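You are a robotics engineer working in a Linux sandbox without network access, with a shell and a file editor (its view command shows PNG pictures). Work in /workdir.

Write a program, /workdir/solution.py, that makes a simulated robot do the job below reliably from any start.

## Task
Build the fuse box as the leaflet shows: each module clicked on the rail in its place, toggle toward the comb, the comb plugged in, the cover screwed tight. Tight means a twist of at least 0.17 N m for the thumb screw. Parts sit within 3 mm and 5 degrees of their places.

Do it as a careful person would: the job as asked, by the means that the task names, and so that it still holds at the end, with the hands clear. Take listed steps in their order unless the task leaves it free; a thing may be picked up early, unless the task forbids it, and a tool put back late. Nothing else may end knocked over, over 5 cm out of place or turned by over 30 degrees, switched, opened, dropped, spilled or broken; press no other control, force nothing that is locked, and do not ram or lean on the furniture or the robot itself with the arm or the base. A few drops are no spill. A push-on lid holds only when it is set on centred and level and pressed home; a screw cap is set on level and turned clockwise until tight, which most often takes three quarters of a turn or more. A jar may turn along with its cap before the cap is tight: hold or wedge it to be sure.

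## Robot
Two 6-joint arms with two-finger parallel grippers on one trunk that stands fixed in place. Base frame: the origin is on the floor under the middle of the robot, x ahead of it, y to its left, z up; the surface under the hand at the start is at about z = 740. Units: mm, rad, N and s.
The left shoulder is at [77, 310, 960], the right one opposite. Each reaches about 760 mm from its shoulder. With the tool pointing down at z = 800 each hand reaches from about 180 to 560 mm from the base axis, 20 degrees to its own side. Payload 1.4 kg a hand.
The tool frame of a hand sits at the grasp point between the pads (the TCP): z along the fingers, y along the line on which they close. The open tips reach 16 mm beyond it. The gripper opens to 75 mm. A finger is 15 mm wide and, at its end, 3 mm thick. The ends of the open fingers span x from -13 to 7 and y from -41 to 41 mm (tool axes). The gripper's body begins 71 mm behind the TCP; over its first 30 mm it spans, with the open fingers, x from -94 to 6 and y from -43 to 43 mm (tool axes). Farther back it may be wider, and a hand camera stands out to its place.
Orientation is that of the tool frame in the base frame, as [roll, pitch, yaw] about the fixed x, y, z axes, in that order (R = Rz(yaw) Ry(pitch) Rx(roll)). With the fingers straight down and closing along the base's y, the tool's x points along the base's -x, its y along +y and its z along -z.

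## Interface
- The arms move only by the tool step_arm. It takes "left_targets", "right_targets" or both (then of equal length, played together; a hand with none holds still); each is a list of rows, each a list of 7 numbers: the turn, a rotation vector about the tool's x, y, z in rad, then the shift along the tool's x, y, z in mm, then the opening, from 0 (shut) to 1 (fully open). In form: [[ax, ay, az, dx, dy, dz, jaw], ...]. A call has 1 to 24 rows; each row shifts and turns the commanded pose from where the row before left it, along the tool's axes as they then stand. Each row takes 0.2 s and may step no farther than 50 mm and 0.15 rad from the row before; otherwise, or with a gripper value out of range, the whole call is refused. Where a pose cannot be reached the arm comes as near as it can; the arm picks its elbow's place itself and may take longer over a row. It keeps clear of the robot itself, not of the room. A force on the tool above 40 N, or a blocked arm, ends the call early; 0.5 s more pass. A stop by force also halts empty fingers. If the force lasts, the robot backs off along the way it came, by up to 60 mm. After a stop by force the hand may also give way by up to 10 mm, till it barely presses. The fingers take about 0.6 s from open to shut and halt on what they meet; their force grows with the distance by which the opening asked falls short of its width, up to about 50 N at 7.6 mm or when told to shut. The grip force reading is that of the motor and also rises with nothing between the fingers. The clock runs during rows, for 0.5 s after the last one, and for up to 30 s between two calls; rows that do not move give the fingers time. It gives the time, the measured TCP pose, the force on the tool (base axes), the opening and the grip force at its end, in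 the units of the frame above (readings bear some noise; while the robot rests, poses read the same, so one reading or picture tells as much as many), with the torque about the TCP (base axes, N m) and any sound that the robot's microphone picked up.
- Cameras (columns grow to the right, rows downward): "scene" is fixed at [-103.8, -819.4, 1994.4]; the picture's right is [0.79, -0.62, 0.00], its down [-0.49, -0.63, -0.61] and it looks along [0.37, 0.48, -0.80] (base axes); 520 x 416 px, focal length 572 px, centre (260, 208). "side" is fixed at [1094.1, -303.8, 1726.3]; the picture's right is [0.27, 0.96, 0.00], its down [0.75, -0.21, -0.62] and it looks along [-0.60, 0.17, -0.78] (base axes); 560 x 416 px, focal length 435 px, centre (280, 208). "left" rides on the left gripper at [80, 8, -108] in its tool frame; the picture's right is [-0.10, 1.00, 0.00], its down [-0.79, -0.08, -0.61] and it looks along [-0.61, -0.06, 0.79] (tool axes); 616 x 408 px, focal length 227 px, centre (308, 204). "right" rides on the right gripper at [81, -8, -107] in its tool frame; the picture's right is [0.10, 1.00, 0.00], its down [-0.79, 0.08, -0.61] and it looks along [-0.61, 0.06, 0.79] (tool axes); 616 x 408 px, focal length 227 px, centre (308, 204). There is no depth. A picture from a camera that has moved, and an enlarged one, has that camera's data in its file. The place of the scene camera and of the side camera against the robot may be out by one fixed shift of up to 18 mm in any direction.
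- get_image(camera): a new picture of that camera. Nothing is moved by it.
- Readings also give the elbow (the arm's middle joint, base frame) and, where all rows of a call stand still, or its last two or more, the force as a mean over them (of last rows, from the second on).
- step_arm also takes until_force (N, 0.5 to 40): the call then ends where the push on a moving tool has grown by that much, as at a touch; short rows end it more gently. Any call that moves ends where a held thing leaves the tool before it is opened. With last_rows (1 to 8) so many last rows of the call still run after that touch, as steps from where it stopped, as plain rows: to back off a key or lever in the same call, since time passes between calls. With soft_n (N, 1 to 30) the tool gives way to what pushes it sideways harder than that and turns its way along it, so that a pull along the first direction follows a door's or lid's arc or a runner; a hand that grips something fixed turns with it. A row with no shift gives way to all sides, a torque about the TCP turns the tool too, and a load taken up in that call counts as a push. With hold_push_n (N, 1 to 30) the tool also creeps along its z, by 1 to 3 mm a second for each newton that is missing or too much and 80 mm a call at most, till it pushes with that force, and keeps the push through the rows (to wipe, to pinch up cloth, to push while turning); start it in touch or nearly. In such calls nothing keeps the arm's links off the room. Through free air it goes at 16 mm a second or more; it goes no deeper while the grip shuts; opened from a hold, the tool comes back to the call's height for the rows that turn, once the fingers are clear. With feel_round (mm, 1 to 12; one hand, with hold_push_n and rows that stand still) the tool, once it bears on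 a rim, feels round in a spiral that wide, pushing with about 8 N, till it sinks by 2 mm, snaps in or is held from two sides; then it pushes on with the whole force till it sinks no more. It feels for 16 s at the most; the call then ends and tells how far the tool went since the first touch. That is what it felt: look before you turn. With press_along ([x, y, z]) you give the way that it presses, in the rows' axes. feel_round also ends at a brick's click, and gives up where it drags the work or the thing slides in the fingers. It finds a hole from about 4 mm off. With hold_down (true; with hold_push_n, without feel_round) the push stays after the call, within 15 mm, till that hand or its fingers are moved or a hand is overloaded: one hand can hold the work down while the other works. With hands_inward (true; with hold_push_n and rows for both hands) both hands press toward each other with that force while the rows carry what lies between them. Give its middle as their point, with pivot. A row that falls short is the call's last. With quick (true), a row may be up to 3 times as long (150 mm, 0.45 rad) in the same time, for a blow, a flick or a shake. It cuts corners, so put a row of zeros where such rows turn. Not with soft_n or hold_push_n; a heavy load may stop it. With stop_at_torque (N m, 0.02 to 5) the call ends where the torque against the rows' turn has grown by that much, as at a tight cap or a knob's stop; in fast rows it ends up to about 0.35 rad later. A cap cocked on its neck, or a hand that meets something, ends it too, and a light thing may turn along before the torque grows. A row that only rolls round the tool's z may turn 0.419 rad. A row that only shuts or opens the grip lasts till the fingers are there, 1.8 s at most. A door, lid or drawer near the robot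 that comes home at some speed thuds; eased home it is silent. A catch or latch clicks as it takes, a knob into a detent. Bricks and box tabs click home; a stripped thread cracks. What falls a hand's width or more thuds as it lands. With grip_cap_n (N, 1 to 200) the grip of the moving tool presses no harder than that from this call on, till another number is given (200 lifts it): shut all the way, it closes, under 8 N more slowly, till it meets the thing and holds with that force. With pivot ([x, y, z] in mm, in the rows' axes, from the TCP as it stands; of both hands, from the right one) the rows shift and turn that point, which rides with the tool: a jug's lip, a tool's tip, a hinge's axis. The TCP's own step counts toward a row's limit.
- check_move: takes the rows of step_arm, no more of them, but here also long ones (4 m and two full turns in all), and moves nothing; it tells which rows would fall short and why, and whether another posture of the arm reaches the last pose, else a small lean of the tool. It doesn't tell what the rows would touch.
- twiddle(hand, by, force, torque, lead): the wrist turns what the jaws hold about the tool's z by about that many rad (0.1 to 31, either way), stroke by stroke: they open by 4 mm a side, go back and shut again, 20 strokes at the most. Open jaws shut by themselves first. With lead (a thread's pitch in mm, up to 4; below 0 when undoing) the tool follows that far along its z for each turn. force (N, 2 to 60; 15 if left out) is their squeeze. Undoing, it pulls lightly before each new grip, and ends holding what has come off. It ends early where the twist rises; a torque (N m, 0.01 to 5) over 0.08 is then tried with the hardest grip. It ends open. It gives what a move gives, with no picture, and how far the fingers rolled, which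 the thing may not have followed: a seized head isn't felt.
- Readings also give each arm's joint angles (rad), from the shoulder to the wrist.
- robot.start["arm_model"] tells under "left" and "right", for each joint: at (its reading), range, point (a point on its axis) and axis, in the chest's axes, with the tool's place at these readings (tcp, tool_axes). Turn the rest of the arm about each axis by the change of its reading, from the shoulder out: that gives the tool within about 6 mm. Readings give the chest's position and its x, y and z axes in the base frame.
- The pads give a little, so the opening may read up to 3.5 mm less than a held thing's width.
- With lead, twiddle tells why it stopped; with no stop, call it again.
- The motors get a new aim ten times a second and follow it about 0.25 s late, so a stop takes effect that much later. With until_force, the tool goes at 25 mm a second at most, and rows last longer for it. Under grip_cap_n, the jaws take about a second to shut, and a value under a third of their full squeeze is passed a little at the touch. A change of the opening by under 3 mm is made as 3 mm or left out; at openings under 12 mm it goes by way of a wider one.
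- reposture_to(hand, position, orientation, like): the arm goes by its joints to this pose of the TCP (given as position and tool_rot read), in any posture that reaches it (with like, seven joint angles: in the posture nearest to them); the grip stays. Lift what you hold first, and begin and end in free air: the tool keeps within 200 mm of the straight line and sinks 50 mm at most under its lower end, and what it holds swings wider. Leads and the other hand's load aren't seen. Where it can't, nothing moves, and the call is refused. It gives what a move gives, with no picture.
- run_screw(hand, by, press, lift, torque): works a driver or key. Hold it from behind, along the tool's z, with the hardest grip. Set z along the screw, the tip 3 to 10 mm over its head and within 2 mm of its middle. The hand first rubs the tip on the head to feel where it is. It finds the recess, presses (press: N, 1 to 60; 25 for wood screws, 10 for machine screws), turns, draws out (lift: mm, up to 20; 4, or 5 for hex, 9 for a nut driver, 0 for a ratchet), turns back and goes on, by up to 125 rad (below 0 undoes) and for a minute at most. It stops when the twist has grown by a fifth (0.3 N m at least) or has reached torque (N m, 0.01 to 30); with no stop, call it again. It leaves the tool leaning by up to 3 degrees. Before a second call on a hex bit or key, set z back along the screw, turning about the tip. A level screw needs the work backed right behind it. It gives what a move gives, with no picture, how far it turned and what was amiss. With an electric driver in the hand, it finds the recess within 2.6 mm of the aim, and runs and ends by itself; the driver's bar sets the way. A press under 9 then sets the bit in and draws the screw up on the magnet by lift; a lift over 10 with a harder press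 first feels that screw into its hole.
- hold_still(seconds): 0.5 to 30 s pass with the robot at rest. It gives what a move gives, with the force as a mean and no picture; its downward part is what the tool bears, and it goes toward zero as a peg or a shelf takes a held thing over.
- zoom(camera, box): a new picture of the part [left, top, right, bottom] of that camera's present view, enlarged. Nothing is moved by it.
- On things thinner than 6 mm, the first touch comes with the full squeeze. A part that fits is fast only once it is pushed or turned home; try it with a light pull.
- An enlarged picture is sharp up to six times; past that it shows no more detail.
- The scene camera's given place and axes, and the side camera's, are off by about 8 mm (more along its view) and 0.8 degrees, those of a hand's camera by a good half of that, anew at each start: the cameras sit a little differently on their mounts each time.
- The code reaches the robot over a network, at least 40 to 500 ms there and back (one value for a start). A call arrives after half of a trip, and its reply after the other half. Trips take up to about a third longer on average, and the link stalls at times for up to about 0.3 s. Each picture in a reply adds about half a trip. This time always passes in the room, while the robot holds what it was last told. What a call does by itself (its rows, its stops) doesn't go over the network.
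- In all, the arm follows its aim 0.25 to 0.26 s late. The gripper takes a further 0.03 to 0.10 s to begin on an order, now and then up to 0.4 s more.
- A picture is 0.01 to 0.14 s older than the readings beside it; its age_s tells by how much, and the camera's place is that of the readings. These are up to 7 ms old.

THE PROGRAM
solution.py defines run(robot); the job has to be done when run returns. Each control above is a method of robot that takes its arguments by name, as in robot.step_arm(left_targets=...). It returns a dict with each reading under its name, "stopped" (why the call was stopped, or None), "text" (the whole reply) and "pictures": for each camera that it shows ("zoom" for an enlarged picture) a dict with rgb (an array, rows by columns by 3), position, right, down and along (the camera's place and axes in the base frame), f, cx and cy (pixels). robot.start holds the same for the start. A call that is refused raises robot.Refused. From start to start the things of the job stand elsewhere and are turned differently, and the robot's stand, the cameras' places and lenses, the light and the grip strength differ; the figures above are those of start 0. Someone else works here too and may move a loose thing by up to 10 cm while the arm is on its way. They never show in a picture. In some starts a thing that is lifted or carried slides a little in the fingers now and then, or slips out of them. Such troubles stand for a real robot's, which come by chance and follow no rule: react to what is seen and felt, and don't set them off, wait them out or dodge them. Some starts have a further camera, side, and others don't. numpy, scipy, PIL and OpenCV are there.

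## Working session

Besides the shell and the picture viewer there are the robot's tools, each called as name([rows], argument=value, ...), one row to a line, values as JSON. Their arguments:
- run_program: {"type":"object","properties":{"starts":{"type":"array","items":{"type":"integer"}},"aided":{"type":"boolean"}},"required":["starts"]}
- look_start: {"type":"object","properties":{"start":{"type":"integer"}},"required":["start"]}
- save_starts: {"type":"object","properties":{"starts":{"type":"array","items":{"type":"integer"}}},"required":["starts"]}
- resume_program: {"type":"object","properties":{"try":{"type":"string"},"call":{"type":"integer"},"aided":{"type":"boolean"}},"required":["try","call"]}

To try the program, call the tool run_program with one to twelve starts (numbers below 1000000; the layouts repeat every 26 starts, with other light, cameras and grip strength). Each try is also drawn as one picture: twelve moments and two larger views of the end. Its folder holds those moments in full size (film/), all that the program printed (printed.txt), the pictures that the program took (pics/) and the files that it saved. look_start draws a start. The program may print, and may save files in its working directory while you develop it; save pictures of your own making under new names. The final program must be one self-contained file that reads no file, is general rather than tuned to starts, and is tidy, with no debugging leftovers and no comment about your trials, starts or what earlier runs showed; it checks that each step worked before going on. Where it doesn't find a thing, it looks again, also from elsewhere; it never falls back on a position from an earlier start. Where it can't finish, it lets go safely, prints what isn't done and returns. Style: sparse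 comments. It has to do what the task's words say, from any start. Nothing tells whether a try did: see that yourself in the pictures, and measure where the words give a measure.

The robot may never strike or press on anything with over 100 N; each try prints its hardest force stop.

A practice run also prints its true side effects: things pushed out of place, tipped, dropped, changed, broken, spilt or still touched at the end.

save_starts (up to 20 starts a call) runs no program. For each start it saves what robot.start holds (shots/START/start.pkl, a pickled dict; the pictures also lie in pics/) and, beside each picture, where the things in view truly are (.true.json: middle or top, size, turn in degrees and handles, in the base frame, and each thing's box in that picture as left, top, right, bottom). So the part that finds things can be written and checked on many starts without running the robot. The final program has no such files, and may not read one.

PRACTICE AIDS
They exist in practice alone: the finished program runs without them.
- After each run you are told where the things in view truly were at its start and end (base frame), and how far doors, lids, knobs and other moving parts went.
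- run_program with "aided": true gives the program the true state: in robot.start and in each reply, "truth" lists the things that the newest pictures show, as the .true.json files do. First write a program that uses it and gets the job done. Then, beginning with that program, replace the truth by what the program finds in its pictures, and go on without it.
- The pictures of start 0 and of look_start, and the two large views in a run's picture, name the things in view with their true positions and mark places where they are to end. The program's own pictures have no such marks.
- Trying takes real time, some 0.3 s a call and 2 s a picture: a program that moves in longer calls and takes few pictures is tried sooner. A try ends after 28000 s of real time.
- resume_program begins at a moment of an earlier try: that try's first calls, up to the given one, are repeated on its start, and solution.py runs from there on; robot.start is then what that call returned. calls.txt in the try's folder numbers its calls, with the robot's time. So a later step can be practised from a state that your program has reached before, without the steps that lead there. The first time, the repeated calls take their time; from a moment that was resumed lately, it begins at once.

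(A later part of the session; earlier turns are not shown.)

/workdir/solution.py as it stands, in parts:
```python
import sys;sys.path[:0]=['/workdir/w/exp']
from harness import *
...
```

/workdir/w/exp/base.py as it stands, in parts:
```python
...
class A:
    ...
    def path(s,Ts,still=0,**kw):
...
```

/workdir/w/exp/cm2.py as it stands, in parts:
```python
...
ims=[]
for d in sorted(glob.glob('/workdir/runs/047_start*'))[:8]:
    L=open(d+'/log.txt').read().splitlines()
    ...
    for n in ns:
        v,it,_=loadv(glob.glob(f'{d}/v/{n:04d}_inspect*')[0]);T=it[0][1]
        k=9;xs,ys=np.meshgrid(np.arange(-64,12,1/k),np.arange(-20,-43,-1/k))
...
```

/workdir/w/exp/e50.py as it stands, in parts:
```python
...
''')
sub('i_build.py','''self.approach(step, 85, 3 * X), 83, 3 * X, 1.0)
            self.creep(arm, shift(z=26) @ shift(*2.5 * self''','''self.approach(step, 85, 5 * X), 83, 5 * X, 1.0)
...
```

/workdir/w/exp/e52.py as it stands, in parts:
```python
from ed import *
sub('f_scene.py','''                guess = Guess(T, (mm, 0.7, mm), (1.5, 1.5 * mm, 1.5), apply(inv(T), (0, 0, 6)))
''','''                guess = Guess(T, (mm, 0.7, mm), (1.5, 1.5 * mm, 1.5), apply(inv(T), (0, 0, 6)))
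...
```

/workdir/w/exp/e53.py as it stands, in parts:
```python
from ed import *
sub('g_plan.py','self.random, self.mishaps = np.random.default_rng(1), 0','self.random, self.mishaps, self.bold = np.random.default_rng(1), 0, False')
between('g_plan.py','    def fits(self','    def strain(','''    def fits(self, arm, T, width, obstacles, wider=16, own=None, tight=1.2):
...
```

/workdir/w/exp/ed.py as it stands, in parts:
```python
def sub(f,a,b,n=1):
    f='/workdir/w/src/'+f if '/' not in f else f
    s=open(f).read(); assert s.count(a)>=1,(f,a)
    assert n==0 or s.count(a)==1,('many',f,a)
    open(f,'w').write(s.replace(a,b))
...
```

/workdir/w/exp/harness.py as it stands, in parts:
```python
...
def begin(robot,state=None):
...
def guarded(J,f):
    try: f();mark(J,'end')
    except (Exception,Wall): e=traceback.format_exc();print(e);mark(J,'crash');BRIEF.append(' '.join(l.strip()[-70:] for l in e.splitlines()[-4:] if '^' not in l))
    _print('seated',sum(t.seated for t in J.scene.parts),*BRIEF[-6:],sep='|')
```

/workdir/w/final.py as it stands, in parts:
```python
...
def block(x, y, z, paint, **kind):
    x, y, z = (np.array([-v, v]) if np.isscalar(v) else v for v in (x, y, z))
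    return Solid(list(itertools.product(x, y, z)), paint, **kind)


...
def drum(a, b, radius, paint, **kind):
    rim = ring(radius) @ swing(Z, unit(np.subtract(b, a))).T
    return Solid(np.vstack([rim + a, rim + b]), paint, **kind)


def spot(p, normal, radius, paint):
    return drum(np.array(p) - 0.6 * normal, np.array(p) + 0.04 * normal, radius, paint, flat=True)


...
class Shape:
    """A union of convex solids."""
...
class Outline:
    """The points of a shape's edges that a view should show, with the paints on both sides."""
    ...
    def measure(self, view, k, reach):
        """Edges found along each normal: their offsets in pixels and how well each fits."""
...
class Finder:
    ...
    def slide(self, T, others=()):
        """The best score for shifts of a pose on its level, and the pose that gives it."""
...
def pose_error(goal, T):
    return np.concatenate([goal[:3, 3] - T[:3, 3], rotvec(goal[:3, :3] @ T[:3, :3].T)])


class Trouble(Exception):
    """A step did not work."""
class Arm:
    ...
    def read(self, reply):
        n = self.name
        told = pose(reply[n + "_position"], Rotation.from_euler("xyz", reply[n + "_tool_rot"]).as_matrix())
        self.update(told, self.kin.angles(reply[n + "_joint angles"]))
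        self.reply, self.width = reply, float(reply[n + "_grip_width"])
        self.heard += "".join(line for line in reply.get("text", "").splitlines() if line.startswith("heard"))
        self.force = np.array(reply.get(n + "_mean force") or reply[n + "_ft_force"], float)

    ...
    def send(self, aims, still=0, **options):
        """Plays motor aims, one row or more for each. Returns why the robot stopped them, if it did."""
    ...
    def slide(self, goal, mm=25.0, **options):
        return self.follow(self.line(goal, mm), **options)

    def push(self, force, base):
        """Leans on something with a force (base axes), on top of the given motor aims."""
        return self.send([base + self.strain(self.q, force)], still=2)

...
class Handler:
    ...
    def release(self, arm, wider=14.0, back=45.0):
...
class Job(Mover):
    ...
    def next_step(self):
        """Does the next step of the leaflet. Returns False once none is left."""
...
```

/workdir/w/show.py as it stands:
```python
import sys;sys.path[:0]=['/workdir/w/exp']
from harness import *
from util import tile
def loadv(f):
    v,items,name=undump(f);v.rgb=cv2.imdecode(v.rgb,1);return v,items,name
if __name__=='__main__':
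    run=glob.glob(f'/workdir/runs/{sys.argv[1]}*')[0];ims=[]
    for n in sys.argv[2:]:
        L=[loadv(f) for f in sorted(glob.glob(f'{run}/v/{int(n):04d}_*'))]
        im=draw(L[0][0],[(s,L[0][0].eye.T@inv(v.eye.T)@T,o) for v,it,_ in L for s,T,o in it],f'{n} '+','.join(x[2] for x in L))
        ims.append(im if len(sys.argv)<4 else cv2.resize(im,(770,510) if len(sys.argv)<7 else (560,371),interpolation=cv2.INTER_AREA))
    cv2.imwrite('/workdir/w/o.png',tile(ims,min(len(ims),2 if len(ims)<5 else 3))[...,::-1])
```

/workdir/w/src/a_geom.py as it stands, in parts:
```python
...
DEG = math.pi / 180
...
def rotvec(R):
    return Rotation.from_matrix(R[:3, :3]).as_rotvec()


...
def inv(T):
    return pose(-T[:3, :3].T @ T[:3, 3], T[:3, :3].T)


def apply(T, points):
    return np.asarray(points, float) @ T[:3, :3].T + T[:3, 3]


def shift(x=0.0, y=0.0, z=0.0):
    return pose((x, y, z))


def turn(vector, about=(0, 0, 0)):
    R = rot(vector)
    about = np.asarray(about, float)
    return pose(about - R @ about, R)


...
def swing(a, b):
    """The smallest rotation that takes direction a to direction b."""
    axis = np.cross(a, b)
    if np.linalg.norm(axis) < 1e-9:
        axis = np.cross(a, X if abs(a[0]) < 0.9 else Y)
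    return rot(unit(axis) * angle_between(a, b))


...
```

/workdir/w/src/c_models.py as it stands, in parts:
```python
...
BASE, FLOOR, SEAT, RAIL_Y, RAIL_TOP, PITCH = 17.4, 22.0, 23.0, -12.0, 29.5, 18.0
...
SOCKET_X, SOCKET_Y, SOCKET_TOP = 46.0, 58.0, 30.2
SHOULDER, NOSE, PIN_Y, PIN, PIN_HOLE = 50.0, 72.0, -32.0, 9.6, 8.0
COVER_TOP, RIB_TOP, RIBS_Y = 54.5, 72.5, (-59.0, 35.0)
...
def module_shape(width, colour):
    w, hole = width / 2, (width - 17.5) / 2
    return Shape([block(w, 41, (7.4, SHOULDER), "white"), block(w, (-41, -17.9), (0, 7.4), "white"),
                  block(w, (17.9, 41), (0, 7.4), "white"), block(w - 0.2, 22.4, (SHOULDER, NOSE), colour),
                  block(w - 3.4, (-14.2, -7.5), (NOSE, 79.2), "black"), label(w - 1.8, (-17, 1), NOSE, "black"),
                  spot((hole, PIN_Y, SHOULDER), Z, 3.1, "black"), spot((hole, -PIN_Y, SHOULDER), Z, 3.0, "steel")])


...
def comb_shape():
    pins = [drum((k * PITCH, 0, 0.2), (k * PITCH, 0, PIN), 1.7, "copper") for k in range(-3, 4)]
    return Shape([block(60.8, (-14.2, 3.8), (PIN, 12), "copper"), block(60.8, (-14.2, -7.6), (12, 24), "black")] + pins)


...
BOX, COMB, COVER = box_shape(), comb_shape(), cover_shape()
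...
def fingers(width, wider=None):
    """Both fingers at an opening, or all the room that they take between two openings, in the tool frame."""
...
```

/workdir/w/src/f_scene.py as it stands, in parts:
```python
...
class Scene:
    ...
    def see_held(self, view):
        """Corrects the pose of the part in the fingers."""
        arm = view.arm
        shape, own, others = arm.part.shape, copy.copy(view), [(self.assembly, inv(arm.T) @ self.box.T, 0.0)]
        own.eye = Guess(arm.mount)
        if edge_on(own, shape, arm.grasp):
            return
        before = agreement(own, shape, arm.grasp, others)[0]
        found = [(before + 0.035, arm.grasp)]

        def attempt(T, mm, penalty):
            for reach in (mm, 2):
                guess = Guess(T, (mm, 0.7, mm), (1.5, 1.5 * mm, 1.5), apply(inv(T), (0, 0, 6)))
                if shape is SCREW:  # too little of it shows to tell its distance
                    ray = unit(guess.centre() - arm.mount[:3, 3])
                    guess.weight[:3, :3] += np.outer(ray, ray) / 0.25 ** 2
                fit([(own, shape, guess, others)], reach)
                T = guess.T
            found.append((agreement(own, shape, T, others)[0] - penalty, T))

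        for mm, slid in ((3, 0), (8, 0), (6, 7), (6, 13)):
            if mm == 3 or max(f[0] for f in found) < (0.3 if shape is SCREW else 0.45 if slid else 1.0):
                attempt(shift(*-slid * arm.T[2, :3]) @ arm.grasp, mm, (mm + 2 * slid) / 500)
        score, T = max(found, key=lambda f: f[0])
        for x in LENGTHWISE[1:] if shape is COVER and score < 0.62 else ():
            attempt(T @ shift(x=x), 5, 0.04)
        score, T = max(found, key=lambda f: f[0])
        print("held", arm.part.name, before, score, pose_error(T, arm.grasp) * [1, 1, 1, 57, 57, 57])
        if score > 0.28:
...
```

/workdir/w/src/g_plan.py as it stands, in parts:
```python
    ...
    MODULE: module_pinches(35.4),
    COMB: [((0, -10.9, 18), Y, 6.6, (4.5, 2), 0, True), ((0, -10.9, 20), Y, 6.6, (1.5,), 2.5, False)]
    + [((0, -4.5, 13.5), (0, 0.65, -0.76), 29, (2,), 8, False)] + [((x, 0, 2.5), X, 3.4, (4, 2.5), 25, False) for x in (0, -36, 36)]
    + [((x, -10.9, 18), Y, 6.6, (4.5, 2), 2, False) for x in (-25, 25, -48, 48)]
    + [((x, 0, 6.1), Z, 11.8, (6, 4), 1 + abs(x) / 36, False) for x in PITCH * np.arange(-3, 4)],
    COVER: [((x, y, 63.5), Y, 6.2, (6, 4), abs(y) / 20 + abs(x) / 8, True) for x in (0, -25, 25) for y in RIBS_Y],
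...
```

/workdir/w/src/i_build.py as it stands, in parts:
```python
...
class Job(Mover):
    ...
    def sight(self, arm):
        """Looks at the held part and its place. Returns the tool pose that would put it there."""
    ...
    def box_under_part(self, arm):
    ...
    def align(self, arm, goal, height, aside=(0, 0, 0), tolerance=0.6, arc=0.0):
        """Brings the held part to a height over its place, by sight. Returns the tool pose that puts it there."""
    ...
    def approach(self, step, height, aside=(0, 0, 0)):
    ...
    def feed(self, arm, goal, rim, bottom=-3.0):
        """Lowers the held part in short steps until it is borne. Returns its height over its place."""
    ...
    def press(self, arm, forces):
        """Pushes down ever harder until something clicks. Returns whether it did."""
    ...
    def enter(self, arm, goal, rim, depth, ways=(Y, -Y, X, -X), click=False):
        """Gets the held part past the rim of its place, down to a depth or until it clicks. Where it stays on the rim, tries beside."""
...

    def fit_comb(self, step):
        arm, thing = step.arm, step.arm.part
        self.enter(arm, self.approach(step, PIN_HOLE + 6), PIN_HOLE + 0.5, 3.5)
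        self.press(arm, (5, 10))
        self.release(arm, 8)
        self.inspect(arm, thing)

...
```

View /workdir/w/o.png

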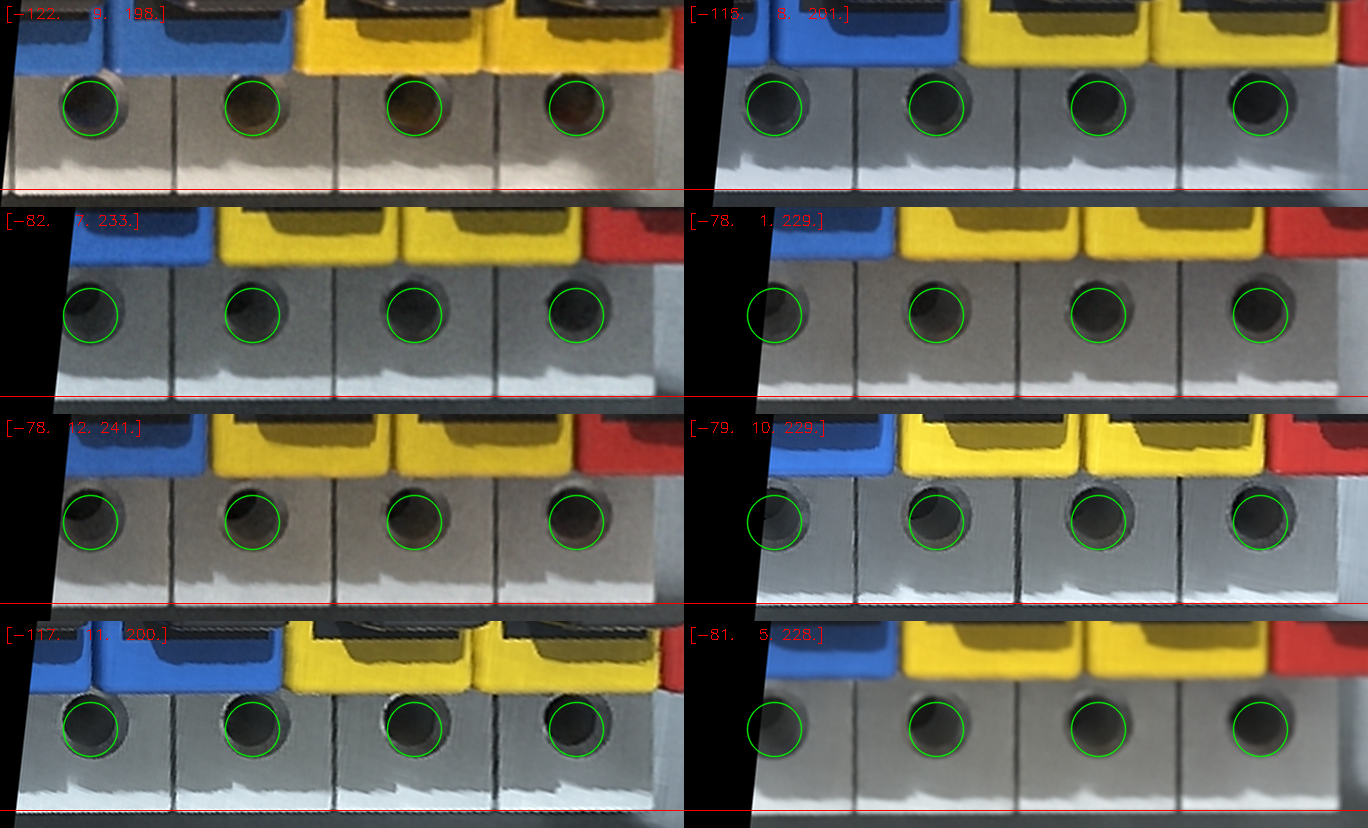

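```bash
cd /workdir/w; rm -rf src_bak6; cp -r src src_bak6; cat exp/ed.py; cat > /tmp/e1.py <<'E'
import sys;sys.path.insert(0,'/workdir/w/exp')
from ed import *
sub('c_models.py',"50.0, 72.0, -32.0, 9.6, 8.0","50.0, 72.0, -31.1, 9.0, 8.0")
sub('c_models.py',"""    pins = [drum((k * PITCH, 0, 0.2), (k * PITCH, 0, PIN), 1.7, "copper") for k in range(-3, 4)]
    return Shape([block(60.8, (-14.2, 3.8), (PIN, 12), "copper"), block(60.8, (-14.2, -7.6), (12, 24), "black")] + pins)""",
"""    pins = [drum((k * PITCH, 0, 0.15), (k * PITCH, 0, PIN), 2.1, "copper") for k in range(-3, 4)]
    return Shape([block(60.6, (-14.2, 3.6), (PIN, 12), "copper"), block(60.6, (-14.2, -7.6), (12, 23.75), "black")] + pins)""")
sub('g_plan.py',"Y, 6.6, (4.5, 2), 0, True)","Y, 6.6, (3.3, 1.8), 0, True)")
sub('g_plan.py',"Y, 6.6, (4.5, 2), 2, False)","Y, 6.6, (3.3, 1.8), 2, False)")
sub('g_plan.py',"((x, 0, 2.5), X, 3.4,","((x, 0, 2.5), X, 4.2,")
sub('g_plan.py',"((x, 0, 6.1), Z, 11.8,","((x, 0, 6), Z, 12,")
sub('f_scene.py',"""        found = [(before + 0.035, arm.grasp)]
""","""        found, by_handle = [(before + 0.035, arm.grasp)], shape is COMB and abs(arm.grasp[1, 1]) > 0.9
""")
sub('f_scene.py',"""                    guess.weight[:3, :3] += np.outer(ray, ray) / 0.25 ** 2
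""","""                    guess.weight[:3, :3] += np.outer(ray, ray) / 0.25 ** 2
                if by_handle:  # seen from above, its height and lean do not show
                    guess.weight[:3, :3] += np.outer(T[:3, 2], T[:3, 2]) / 0.01 ** 2
                    guess.weight[3:, 3:] += T[:3, :2] @ T[:3, :2].T / (0.01 * DEG) ** 2
""")
sub('f_scene.py',"for mm, slid in ((3, 0), (8, 0), (6, 7), (6, 13)):","for mm, slid in ((3, 0), (8, 0), (6, 7), (6, 13))[:2 if by_handle else 4]:")
sub('i_build.py',"""    def fit_comb(self, step):
        arm, thing = step.arm, step.arm.part
        self.enter(arm, self.approach(step, PIN_HOLE + 6), PIN_HOLE + 0.5, 3.5)
        self.press(arm, (5, 10))
        self.release(arm, 8)
""","""    def stand_comb(self, arm, tool):
        \"\"\"Stands the comb on the modules between their holes, which tells its height and lean in the fingers.\"\"\"
        self.feed(arm, tool, 0, -9)
        base = arm.aim
        if arm.push(-6 * Z, base) or arm.push(-11 * Z, base):
            raise Trouble("the arm was stopped")
        B = self.box_under_part(arm)
        T = inv(B) @ arm.T @ arm.grasp
        T = turn(rotvec(swing(T[:3, 0], T[:3, 0] * [1, 1, 0])), apply(T, COMB.middle)) @ T
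        T[2, 3] = SEAT + SHOULDER
        print("stood", pose_error(B @ T, arm.T @ arm.grasp) * [1, 1, 1, 57, 57, 57], T[:3, 3])
        arm.grasp = inv(arm.T) @ B @ T
        arm.send([base])
        self.slide(arm, shift(z=7) @ arm.T, 3)

    def fit_comb(self, step):
        arm, thing, between = step.arm, step.arm.part, -PITCH / 2 * X
        goal = self.align(arm, self.approach(step, PIN_HOLE + 8, between), PIN_HOLE + 6, between, 1.0)
        self.stand_comb(arm, shift(z=PIN_HOLE) @ shift(*self.scene.box.T[:3, :3] @ between) @ goal)
        goal = self.sight(arm)
        self.slide(arm, shift(z=PIN_HOLE + 5) @ goal, 3)
        self.enter(arm, goal, PIN_HOLE + 0.5, 3.5)
        self.press(arm, (5, 10))
        miss = self.miss(arm, self.sight(arm))
        print("plugged", miss * [1, 1, 1, 57, 57, 57])
        if miss[2] > 3.5:
            raise Trouble("the comb would not go into its place")
        self.release(arm, 8)
""")
E
python3 /tmp/e1.py; cat ../solution.py; grep -n "def swing" -A8 src/a_geom.py; cat exp/p1.py; cat exp/pall.sh; for s in 27 28 30 31 32 35 37 38; do grep -h "STATE red breaker" ../runs/047_start$s/log.txt | head -1; done
```

```text
def sub(f,a,b,n=1):
    f='/workdir/w/src/'+f if '/' not in f else f
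    s=open(f).read(); assert s.count(a)>=1,(f,a)
    assert n==0 or s.count(a)==1,('many',f,a)
    open(f,'w').write(s.replace(a,b))
def between(f,a,b,new):
    f='/workdir/w/src/'+f if '/' not in f else f
    s=open(f).read(); i=s.index(a); j=s.index(b,i+1) if b else len(s)
    open(f,'w').write(s[:i]+new+s[j:])
import sys;sys.path[:0]=['/workdir/w/exp']
from harness import *
def run(robot):
    begin(robot);J=Job(R[0])
    guarded(J,lambda:(J.build(),J.finish()))
73:def swing(a, b):
74-    """The smallest rotation that takes direction a to direction b."""
75-    axis = np.cross(a, b)
76-    if np.linalg.norm(axis) < 1e-9:
77-        axis = np.cross(a, X if abs(a[0]) < 0.9 else Y)
78-    return rot(unit(axis) * angle_between(a, b))
79-
80-
81-def wrap(a):
from t4 import *
from g_plan import *
np.set_printoptions(precision=0)
def world(s,seed=None):
    r=Fake();r.start=load(s);S=Scene(r);T=truth(s);rng=np.random.default_rng(seed)
    def get(n): return [t for t in T if t['name']==n]
    def put(th,t,R):
        yaw=t['yaw']*DEG if seed is None or th in [S.box]+S.boards+S.breakers else rng.uniform(0,7)
        th.T=th.resting(rot(Z*yaw)@R,t['centre']);th.T[2,3]+=(S.ground(apply(th.T,th.shape.skin)).max()-740)*(th in S.parts)
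    put(S.box,get('fuse box')[0],np.eye(3))
    for th in S.boards:
        if get(th.name): put(th,get(th.name)[0],np.eye(3))
    if S.boards[1].T is None: S.boards[1].T=pose([*get('fuse box cover')[0]['centre'][:2]+np.array([0,70]),740],S.box.T[:3,:3])
    for th,n in zip(S.bars,('neutral bar','earth bar')): t=get(n)[0];put(th,t,th.rests[t['tilt']>50])
    put(S.module,get('earth leakage module')[0],S.module.rests[rng.integers(2) if seed else s%2])
    L=get('rail breaker');mx=np.mean([u['centre'][0] for u in L]);L.sort(key=lambda t:(t['centre'][0]>mx,t['centre'][1]))
    for th,k in zip(S.breakers,(2,1,5,0,4,3)): put(th,L[k],np.eye(3))
    t=get('busbar comb')[0];put(S.comb,t,S.comb.rests[1 if t['tilt']<20 else 2 if t['tilt']>120 else 0])
    put(S.cover,get('fuse box cover')[0],np.eye(3))
    for th,t in zip(S.screws,get('thumb screw')): put(th,t,th.rests[{0:0,180:1,90:2}[t['tilt']]])
    return S
def show(P,th,c):
    if c is None: return 'NONE'
    tb=P.grasps(th);T=th.T;o=''
    for arm,g,tool,Q,kind in c:
        k=angle_between(tool[:3,1],(T@tb.G[g])[:3,1])/DEG
        o+=f'{arm.name[0].upper()}w{tb.width[g]:.0f}t{angle_between(tool[:3,2],-Z)/DEG:.0f}'+(f'k{k:.0f}' if k>1 else '')+f'>{kind[0]}{angle_between((Q@tb.G[g])[:3,2],-Z)/DEG:.0f} ';T=Q
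    return o.strip()
if __name__=='__main__':
  tables={}
  for s in [int(x) for x in sys.argv[1:]]:
    S=world(s);P=Planner(S);P.tables=tables;y=S.box.T[1,3];S.box.T=pose([335,np.clip(y+100,0,30),740],rot(Z*-90*DEG));t0=time.time();o=[]
    for th in S.parts:
        if clearance([(th.shape,th.T)],[(BOX,S.box.T)])<15: th.T=shift(*(sorted([Q[:3,3] for Q in P.stands(th,None)],key=lambda p:np.linalg.norm(p-th.middle))[0]-th.middle)[:2])@th.T
    for th in S.parts:
        t1=time.time();c=P.chain(th);r=show(P,th,c);th.seated=True
        if c is None or (th is S.cover and len(c)>1) or len(c)>2 and th is not S.module or time.time()-t1>3: o.append(f'{th.name[:3]+th.name[-3:]}[{r}]'+(f'{time.time()-t1:.0f}s' if time.time()-t1>3 else ''))
    print(s,*o,round(time.time()-t0),flush=True)
  print({len(t.G) for t in tables.values()})
export OMP_NUM_THREADS=1; timeout 570 python $1 0 1 2 3 4 5 6 7 8 9 10 11 12 > a.log 2>&1 & timeout 570 python $1 13 14 15 16 17 18 19 20 21 22 23 24 25 > b.log 2>&1; wait; cat a.log b.log
[895] == STATE red breaker t 1424.9 cpu 105.58 wall 1810.74
[807] == STATE red breaker t 1340.7 cpu 93.93 wall 1700.83
[1600] == STATE red breaker t 1976.7 cpu 167.52 wall 2447.59
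[816] == STATE red breaker t 1362.6 cpu 94.69 wall 1714.95
[1036] == STATE red breaker t 1580.6 cpu 119.22 wall 1922.21
[998] == STATE red breaker t 1385.3 cpu 114.22 wall 1801.33
[833] == STATE red breaker t 1161.7 cpu 105.39 wall 1517.62
[796] == STATE red breaker t 1057.6 cpu 106.2 wall 1478.74
```

```bash
cd /workdir/w; cat > exp/cm3.py <<'E'
import sys;sys.path[:0]=['/workdir/w']
from show import *
V=[]
for d in sorted(glob.glob('/workdir/runs/047_start*')):
    L=open(d+'/log.txt').read().splitlines()
    for n in [int(l[1:l.index(']')]) for l in L if ' inspect' in l and 'breaker' in l][::2]:
        for f in glob.glob(f'{d}/v/{n:04d}_inspect*'): V.append(loadv(f))
print(len(V))
for sgn,paint in ((1,'steel'),(-1,'black')):
  for r in (2.7,3.1,3.6):
    o=[]
    for y in (30.4,30.8,31.2,31.6,32,32.4):
        S=Shape([block(8.7,(sgn*y-8,sgn*y+8),(40,50),'white',plain=True),spot((0,sgn*y,50),Z,r,paint)]);s=[]
        for v,it,_ in V:
            ol=Outline(v,S,it[0][1],it[0][2]+[(Shape([block(8.5,22.4,(50,72),'any')]),it[0][1],0)],most=400)
            if ol.count>8:
                ol.measure(v,0,3);m=np.hypot(ol.points[:,0],ol.points[:,1]-sgn*y)<4
                if m.sum()>8: s.append(np.max(ol.fits*np.exp(-.5*(ol.offsets/1.1)**2),1)[m].mean())
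        o.append(round(float(np.mean(s)),3))
    print(paint,r,o,len(s))
E
python3 exp/cm3.py; cd exp; bash pall.sh p1.py 2>&1 | cut -c1-220
cat > /workdir/solution.py <<'E'
import sys;sys.path[:0]=['/workdir/w/exp']
from harness import *
def run(robot):
    J=begin(robot,'047_start38/state796')
    guarded(J,lambda:J.next_step())
E
```

```text
36
steel 2.7 [0.06, 0.108, 0.218, 0.395, 0.521, 0.455] 36
steel 3.1 [0.059, 0.103, 0.196, 0.419, 0.656, 0.539] 36
steel 3.6 [0.07, 0.128, 0.229, 0.233, 0.133, 0.199] 36
black 2.7 [0.304, 0.449, 0.417, 0.247, 0.178, 0.268] 36
black 3.1 [0.318, 0.432, 0.405, 0.342, 0.378, 0.294] 36
black 3.6 [0.347, 0.288, 0.418, 0.567, 0.415, 0.22] 36
0 comomb[Rw12t15>a45 Lw7t55>f0]3s thurew[Lw24t15>f15]6s thurew[Rw24t0>f0]5s 25
1 covver[Rw6t15>s15 Rw6t0>f0] thurew[Rw24t30>f30]4s thurew[Rw24t0>f0]5s 16
2 comomb[Rw12t0>s0 Rw12t15>a45 Lw7t55>f0] thurew[Rw24t15>f15]4s thurew[Rw24t0>f0]5s 16
3 earule[NONE] covver[Rw6t15>s15 Rw6t0>f0] thurew[Rw24t15>f15]4s thurew[Rw24t0>f0]5s 16
4 thurew[Rw24t15>f15]5s thurew[Rw24t0>f0]5s 16
5 blubar[Lw28t45k12>a41 Rw12t70>s30 Lw12t0>f0] thurew[Rw24t15>f15]4s thurew[Rw24t0>f0]5s 16
6 thurew[Rw24t0>f0]5s thurew[Rw24t0>f0]5s 17
7 comomb[Rw7t21>a58 Lw12t41>a41 Rw7t55>f0] thurew[Rw24t15>f15]4s thurew[Rw24t0>f0]5s 16
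8 comomb[Rw12t0>s0 Rw12t15>a45 Lw7t55>f0] covver[Rw6t30>s30 Rw6t0>f0] thurew[Lw24t0>f0]4s thurew[Rw24t41>f15]5s 17
9 grebar[Lw28t45k12>s45 Lw28t15>a41 Rw12t55>f0] covver[Rw6t30>s30 Rw6t0>f0] thurew[Rw24t0>f0]4s thurew[Rw24t42k3>f30]5s 16
10 thurew[Rw24t15>f15]4s thurew[Rw24t0>f0]5s 16
11 thurew[Lw24t15>f15]4s thurew[Rw24t0>f0]5s 16
12 comomb[Rw7t15>a58 Lw12t50>a50 Rw7t55>f0] thurew[Rw24t21>f15]4s thurew[Rw24t0>f0]5s 16
{608, 160, 360, 524, 276, 568}
13 comomb[Lw12t27k3>a41 Rw7t55>f0]4s covver[Rw6t30>s30 Rw6t0>f0] thurew[Rw4t48k16>a85 Lw24t90>f0]6s thurew[Rw24t0>f0]5s 25
14 covver[Rw6t0>s0 Rw6t0>f0] thurew[Rw24t15>f15]4s thurew[Rw24t0>f0]5s 16
15 blubar[NONE] comomb[Rw12t0>s0 Rw12t15>a45 Lw7t55>f0] covver[Rw6t15>s15 Rw6t0>f0] thurew[Rw24t0>f0]5s thurew[Rw24t0>f0]5s 17
16 comomb[Rw7t21k1>a58 Lw12t50>a50 Rw7t55>f0] thurew[Rw24t15>f15]4s thurew[Rw24t0>f0]5s 16
17 thurew[Rw24t15>f15]4s thurew[Rw24t15>a75 Lw24t90>f0]5s 16
18 comomb[Rw12t0>s0 Rw12t15>a45 Lw7t55>f0] thurew[Rw24t30>f30]4s thurew[Rw24t0>f0]5s 16
19 thurew[Rw24t36k1>f30]4s thurew[Rw24t30>f30]5s 17
20 comomb[Rw29t2>a49 Lw12t90>a67 Rw7t45>f0] thurew[Rw24t15>f15]4s thurew[Rw24t0>f0]5s 17
21 comomb[Rw12t15>s15 Rw12t15>a45 Lw7t55>f0] thurew[Rw24t15>f15]4s thurew[Rw24t0>f0]5s 17
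22 covver[Rw6t30>s30 Rw6t0>f0] thurew[Rw24t0>f0]4s thurew[Rw24t0>f0]5s 16
23 blubar[Lw28t34k12>a41 Rw12t56>s30 Lw12t0>f0] thurew[Rw24t15>f15]4s thurew[Rw24t0>f0]5s 16
24 thurew[Rw24t15>f15]4s thurew[Rw24t0>f0]5s 16
25 thurew[Rw24t15>f15]4s thurew[Rw4t0>a38 Lw24t55>f0]5s 15
{608, 160, 360, 524, 276, 568}
```

```bash
cd /workdir/w; cat > /tmp/e1.py <<'E'
import sys;sys.path.insert(0,'/workdir/w/exp')
from ed import *
sub('c_models.py',"-31.1, 9.0","-31.5, 9.0")
sub('c_models.py','Z, 3.1, "black"), spot((hole, -PIN_Y, SHOULDER), Z, 3.0, "steel")','Z, 3.5, "black"), spot((hole, 32, SHOULDER), Z, 3.0, "steel")')
E
python3 /tmp/e1.py
```

```text
(no output)
```

resume_program(try="047_start38", call=796)

```text
start 38: the program ran to its end; ended at 1252 s after 129 calls; force stops 0; side effects: none; picture: runs/048_start38/film.png
truly, at the start (base frame, mm): fuse box middle [597.0, -52.0, 785.0], turned -92.0 degrees; neutral bar middle [613.0, 473.0, 754.0], turned -126.0 degrees; earth bar middle [382.0, 200.0, 746.0], turned -159.0 degrees; busbar comb middle [582.0, -293.0, 766.0], turned 12.0 degrees; fuse box cover middle [539.0, -489.0, 788.0], turned 88.0 degrees; earth leakage module middle [489.0, 499.0, 758.0], turned 59.0 degrees; rail breaker middle [425.0, 258.0, 792.0], turned -90.0 degrees; rail breaker middle [425.0, 402.0, 792.0], turned -90.0 degrees; rail breaker middle [542.0, 306.0, 792.0], turned -90.0 degrees; rail breaker middle [542.0, 258.0, 792.0], turned -90.0 degrees; rail breaker middle [425.0, 354.0, 792.0], turned -90.0 degrees; rail breaker middle [425.0, 306.0, 792.0], turned -90.0 degrees; thumb screw middle [617.0, -242.0, 767.0], turned 60.0 degrees; thumb screw middle [445.0, -119.0, 755.0], turned -101.0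 degrees; cover board middle [534.0, -400.0, 754.0], turned -78.0 degrees; breaker board middle [520.0, 330.0, 749.0], turned -90.0 degrees
truly, at the end (base frame, mm): fuse box middle [361.0, -1.0, 785.0], turned -91.0 degrees; neutral bar middle [420.0, 44.0, 776.0], turned 89.0 degrees; earth bar middle [418.0, -48.0, 776.0], turned -91.0 degrees; busbar comb middle [312.0, -10.0, 817.0], turned -91.0 degrees; fuse box cover middle [539.0, -489.0, 788.0], turned 88.0 degrees; earth leakage module middle [349.0, 53.0, 803.0], turned -91.0 degrees; rail breaker middle [349.0, 26.0, 803.0], turned -91.0 degrees; rail breaker middle [349.0, 8.0, 803.0], turned -91.0 degrees; rail breaker middle [349.0, -10.0, 803.0], turned -91.0 degrees; rail breaker middle [348.0, -46.0, 803.0], turned -91.0 degrees; rail breaker middle [348.0, -28.0, 803.0], turned -91.0 degrees; rail breaker middle [348.0, -64.0, 803.0], turned -91.0 degrees; thumb screw middle [617.0, -242.0, 767.0], turned 60.0 degrees; thumb screw middle [302.0, -480.0, 752.0], turned -79.0 degrees; breaker board middle [520.0, 330.0, 749.0], turned -90.0 degrees
seated|10
```

```bash
cd /workdir/w; cut -c1-150 ../runs/048_start38/log.txt | grep -v " box left\| box right"
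```

```text
[796] resume gap left 0.32 53.6
[796] resume gap right 7.6 53.6
[797] chain comb ['right 6.6 air', 'left 12.0 air', 'right 6.6 fit']
[803] around cover board 0.36 184 0.05 [-4.8 -6.9 -1.9]
[803] around thumb screw 0.59 79 0.04 [-7.4 -5.9  1.8]
[803] track comb 0.6 [-3.3 -3.8 -3.3] z 748.6
[805] track comb 0.57 [ 0.2  1.2 -2.1] z 746.0
[815] at grasp [-1.   0.4 -0.  -0.1  0.2  0.2]
[816] closed comb 5.7 of 6.6
[819] held comb 0.37 0.48 [ 0.5  0.2 -0.1  0.   0.   0.1]
[819] chain comb ['right 6.6 air', 'left 12.0 air', 'right 6.6 fit']
[822] held comb 0.44 0.47 [0. 0. 0. 0. 0. 0.]
[827] offered 0.44 0.4 0.33 0.53 [-2.1  3.4 -4.4  0.9  0.8  1.2] [-2.5  0.2  1.   1.6 -0.1  1.5]
[830] offered 0.52 0.4 0.36 0.5 [-0.5 -1.2  0.3 -0.8  0.3 -0. ] [-0.2 -0.2  0.  -0.3  0.3 -0.1]
[838] closed comb 11.0 of 12.0
[844] held comb 0.32 0.57 [ 0.9 -0.1  1.4  0.8 -0.4 -0.5]
[846] chain comb ['left 12.0 air', 'right 6.6 fit']
[848] held comb 0.6 0.64 [0. 0. 0. 0. 0. 0.]
[853] offered 0.45 0.43 0.32 0.5 [ 1.8 -2.1  4.4 -0.  -0.7 -1.1] [-0.1 -0.3 -0.3  0.6  0.2 -0.3]
[856] offered 0.44 0.29 0.29 0.53 [ 0.2 -1.1  1.2  0.3 -0.2  0.1] [ 0.1  0.2  0.1 -0.5 -0.   0.3]
[864] closed comb 6.1 of 6.6
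[870] held comb 0.33 0.4 [-0.6  0.2 -0.  -0.  -0.   0. ]
[872] chain comb ['right 6.6 fit']
[876] held comb 0.33 0.36 [0. 0. 0. 0. 0. 0.]
[878] held comb 0.32 0.35 [0. 0. 0. 0. 0. 0.]
[887] held comb 0.34 0.37 [0. 0. 0. 0. 0. 0.]
[887] aligned 14.0 [ 0.3  0.5 -1.5  0.1  0.1 -0. ]
[888]   feed 2.07 [-0.8 -1.2  1.3 -0.1  0.2 -0. ] [2.7 4.7 1.2]
[889]   feed -0.43 [-0.4 -0.6  1.   0.   0.1 -0. ] [-0.8 -3.5  0.7]
[890]   feed -2.93 [-0.5 -0.7  0.8  0.   0.1 -0. ] [0.4 1.1 4.1]
[891]   feed -5.43 [-0.6 -0.9  0.   0.   0.1 -0. ] [2.3 4.4 6.8]
[895] held comb 0.31 0.34 [0. 0. 0. 0. 0. 0.]
[895] stood [-0.   0.  -0.3  0.1 -0.  -0. ] [  0.9 -44.3  73. ]
[899] held comb 0.3 0.34 [-0.2 -0.2 -0.  -0.  -0.   0.3]
[904] held comb 0.33 0.37 [0. 0. 0. 0. 0. 0.]
[904] aligned 8.5 [ 0.4 -1.1  0.3 -0.3  0.4 -0.1]
[907] held comb 0.34 0.37 [0. 0. 0. 0. 0. 0.]
[907] aligned 8.5 [-0.7  0.1  0.4 -0.3  0.4  0.3]
[908]   dip [0. 0. 0.] [-1.4 -0.9  7.3 -0.5  0.5  0.3] [-3.1 -4.1  0.5]
[909]   feed 4.82 [ 0.   0.2  5.6  0.2 -0.2  0. ] [5.3 8.5 0.8]
[910]   feed 2.32 [-0.1  0.   3.9  0.1 -0.2  0. ] [-2.8 -5.6  0.8]
[911]   feed -0.18 [ 0.3  0.6  3.7  0.2 -0.3  0. ] [-0.7 -1.4  2.6]
[912]   feed -2.68 [-0.4 -0.3 -1.2  0.1 -0.2  0. ] [-1.5 -2.4  3. ]
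[913]   feed -5.18 [-0.1  0.1 -1.3  0.2 -0.2  0. ] [-1.4 -2.   2.8]
[914]   press 5 [-0.   0.  -1.2] [-4.8 -6.4  7.5]
[915]   press 10 [-0.8  0.  -2.7] [-4.5 -5.5 13. ]
[918] held comb 0.34 0.37 [0. 0. 0. 0. 0. 0.]
[918] plugged [-0.   0.2 -0.8  0.  -0.1  0. ]
[925] inspect comb 0.44 [-0.3 -0.6  1.3 -1.   1.1  0.1]
[925] == STATE comb t 1250.1 cpu 23.18 wall 1340.53
[925] == STATE end t 1250.1 cpu 23.19 wall 1340.53
```

```bash
cd /workdir/w; cat build.py; python3 build.py; head -40 final.py; grep -n "print\|snap" final.py; python3 -c "import ast;ast.parse(open('final.py').read())"; wc final.py
```

```text
import ast,glob,re,sys
KEEP=('Trying again','While finishing','Not done')
out=[]
for f in sorted(glob.glob('/workdir/w/src/?_*.py')):
    src=open(f).read();lines=src.split('\n');drop=set()
    def debug(n):
        return isinstance(n,ast.Expr) and isinstance(n.value,ast.Call) and getattr(n.value.func,'id','') in('print','snap') and not any(k in ast.get_source_segment(src,n) for k in KEEP)
    for n in ast.walk(ast.parse(src)):
        if debug(n) or isinstance(n,ast.ImportFrom) and n.module[1:2]=='_': drop|=set(range(n.lineno,n.end_lineno+1))
    text='\n'.join(l for k,l in enumerate(lines,1) if k not in drop and not l.endswith('#D'))
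    out.append(text.replace('TROUBLE ','').strip('\n'))
text='\n\n\n'.join(out)+'\n'
tree=ast.parse(text)
for fn in ast.walk(tree):
    if isinstance(fn,ast.FunctionDef):
        st={n.id for n in ast.walk(fn) if isinstance(n,ast.Name) and isinstance(n.ctx,ast.Store)}|{a.arg for a in fn.args.args}
        ld={n.id for n in ast.walk(fn) if isinstance(n,ast.Name) and isinstance(n.ctx,ast.Load)}
        un=st-ld-{'_','self'}
        if un: print('unused in',fn.name,un)
names=[n.name for n in ast.walk(tree) if isinstance(n,(ast.FunctionDef,ast.ClassDef))]+[t.id for n in tree.body if isinstance(n,ast.Assign) for x in n.targets for t in ast.walk(x) if isinstance(t,ast.Name)]
names+=[n.attr for n in ast.walk(tree) if isinstance(n,ast.Attribute) and isinstance(n.ctx,ast.Store)]
for n in sorted(set(names)):
    if len(re.findall(r'\b'+n+r'\b',text))<2 and n!='run': print('never used',n)
open(sys.argv[1] if len(sys.argv)>1 else '/workdir/w/final.py','w').write(text)
print(len(text.split('\n')),'lines; longest',max(map(len,text.split('\n'))))
2852 lines; longest 174
import collections
import contextlib
import copy
import itertools
import math

import cv2
import numpy as np
from scipy.spatial import ConvexHull
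from scipy.spatial.transform import Rotation

TABLE = 740.0
X, Y, Z = np.eye(3)
DEG = math.pi / 180


# ---------------------------------------------------------------- rigid poses

def unit(v):
    v = np.asarray(v, float)
    return v / max(np.linalg.norm(v), 1e-12)


def rot(vector):
    return cv2.Rodrigues(np.asarray(vector, float))[0]


def rotvec(R):
    return Rotation.from_matrix(R[:3, :3]).as_rotvec()


def pose(p=(0, 0, 0), R=None):
    T = np.eye(4)
    T[:3, 3] = p
    if R is not None:
        T[:3, :3] = R
    return T


def inv(T):
2832:                print(f"Trying again: {why}.")
2843:                print(f"While finishing: {why}.")
2845:        print("Not done: " + ", ".join(left) + "." if left else "The fuse box is built.")
  2851  18014 144944 final.py
```

```bash
cd /workdir/w; cp final.py ../solution.py; cp final.py final_v1.py
```

```text
(no output)
```

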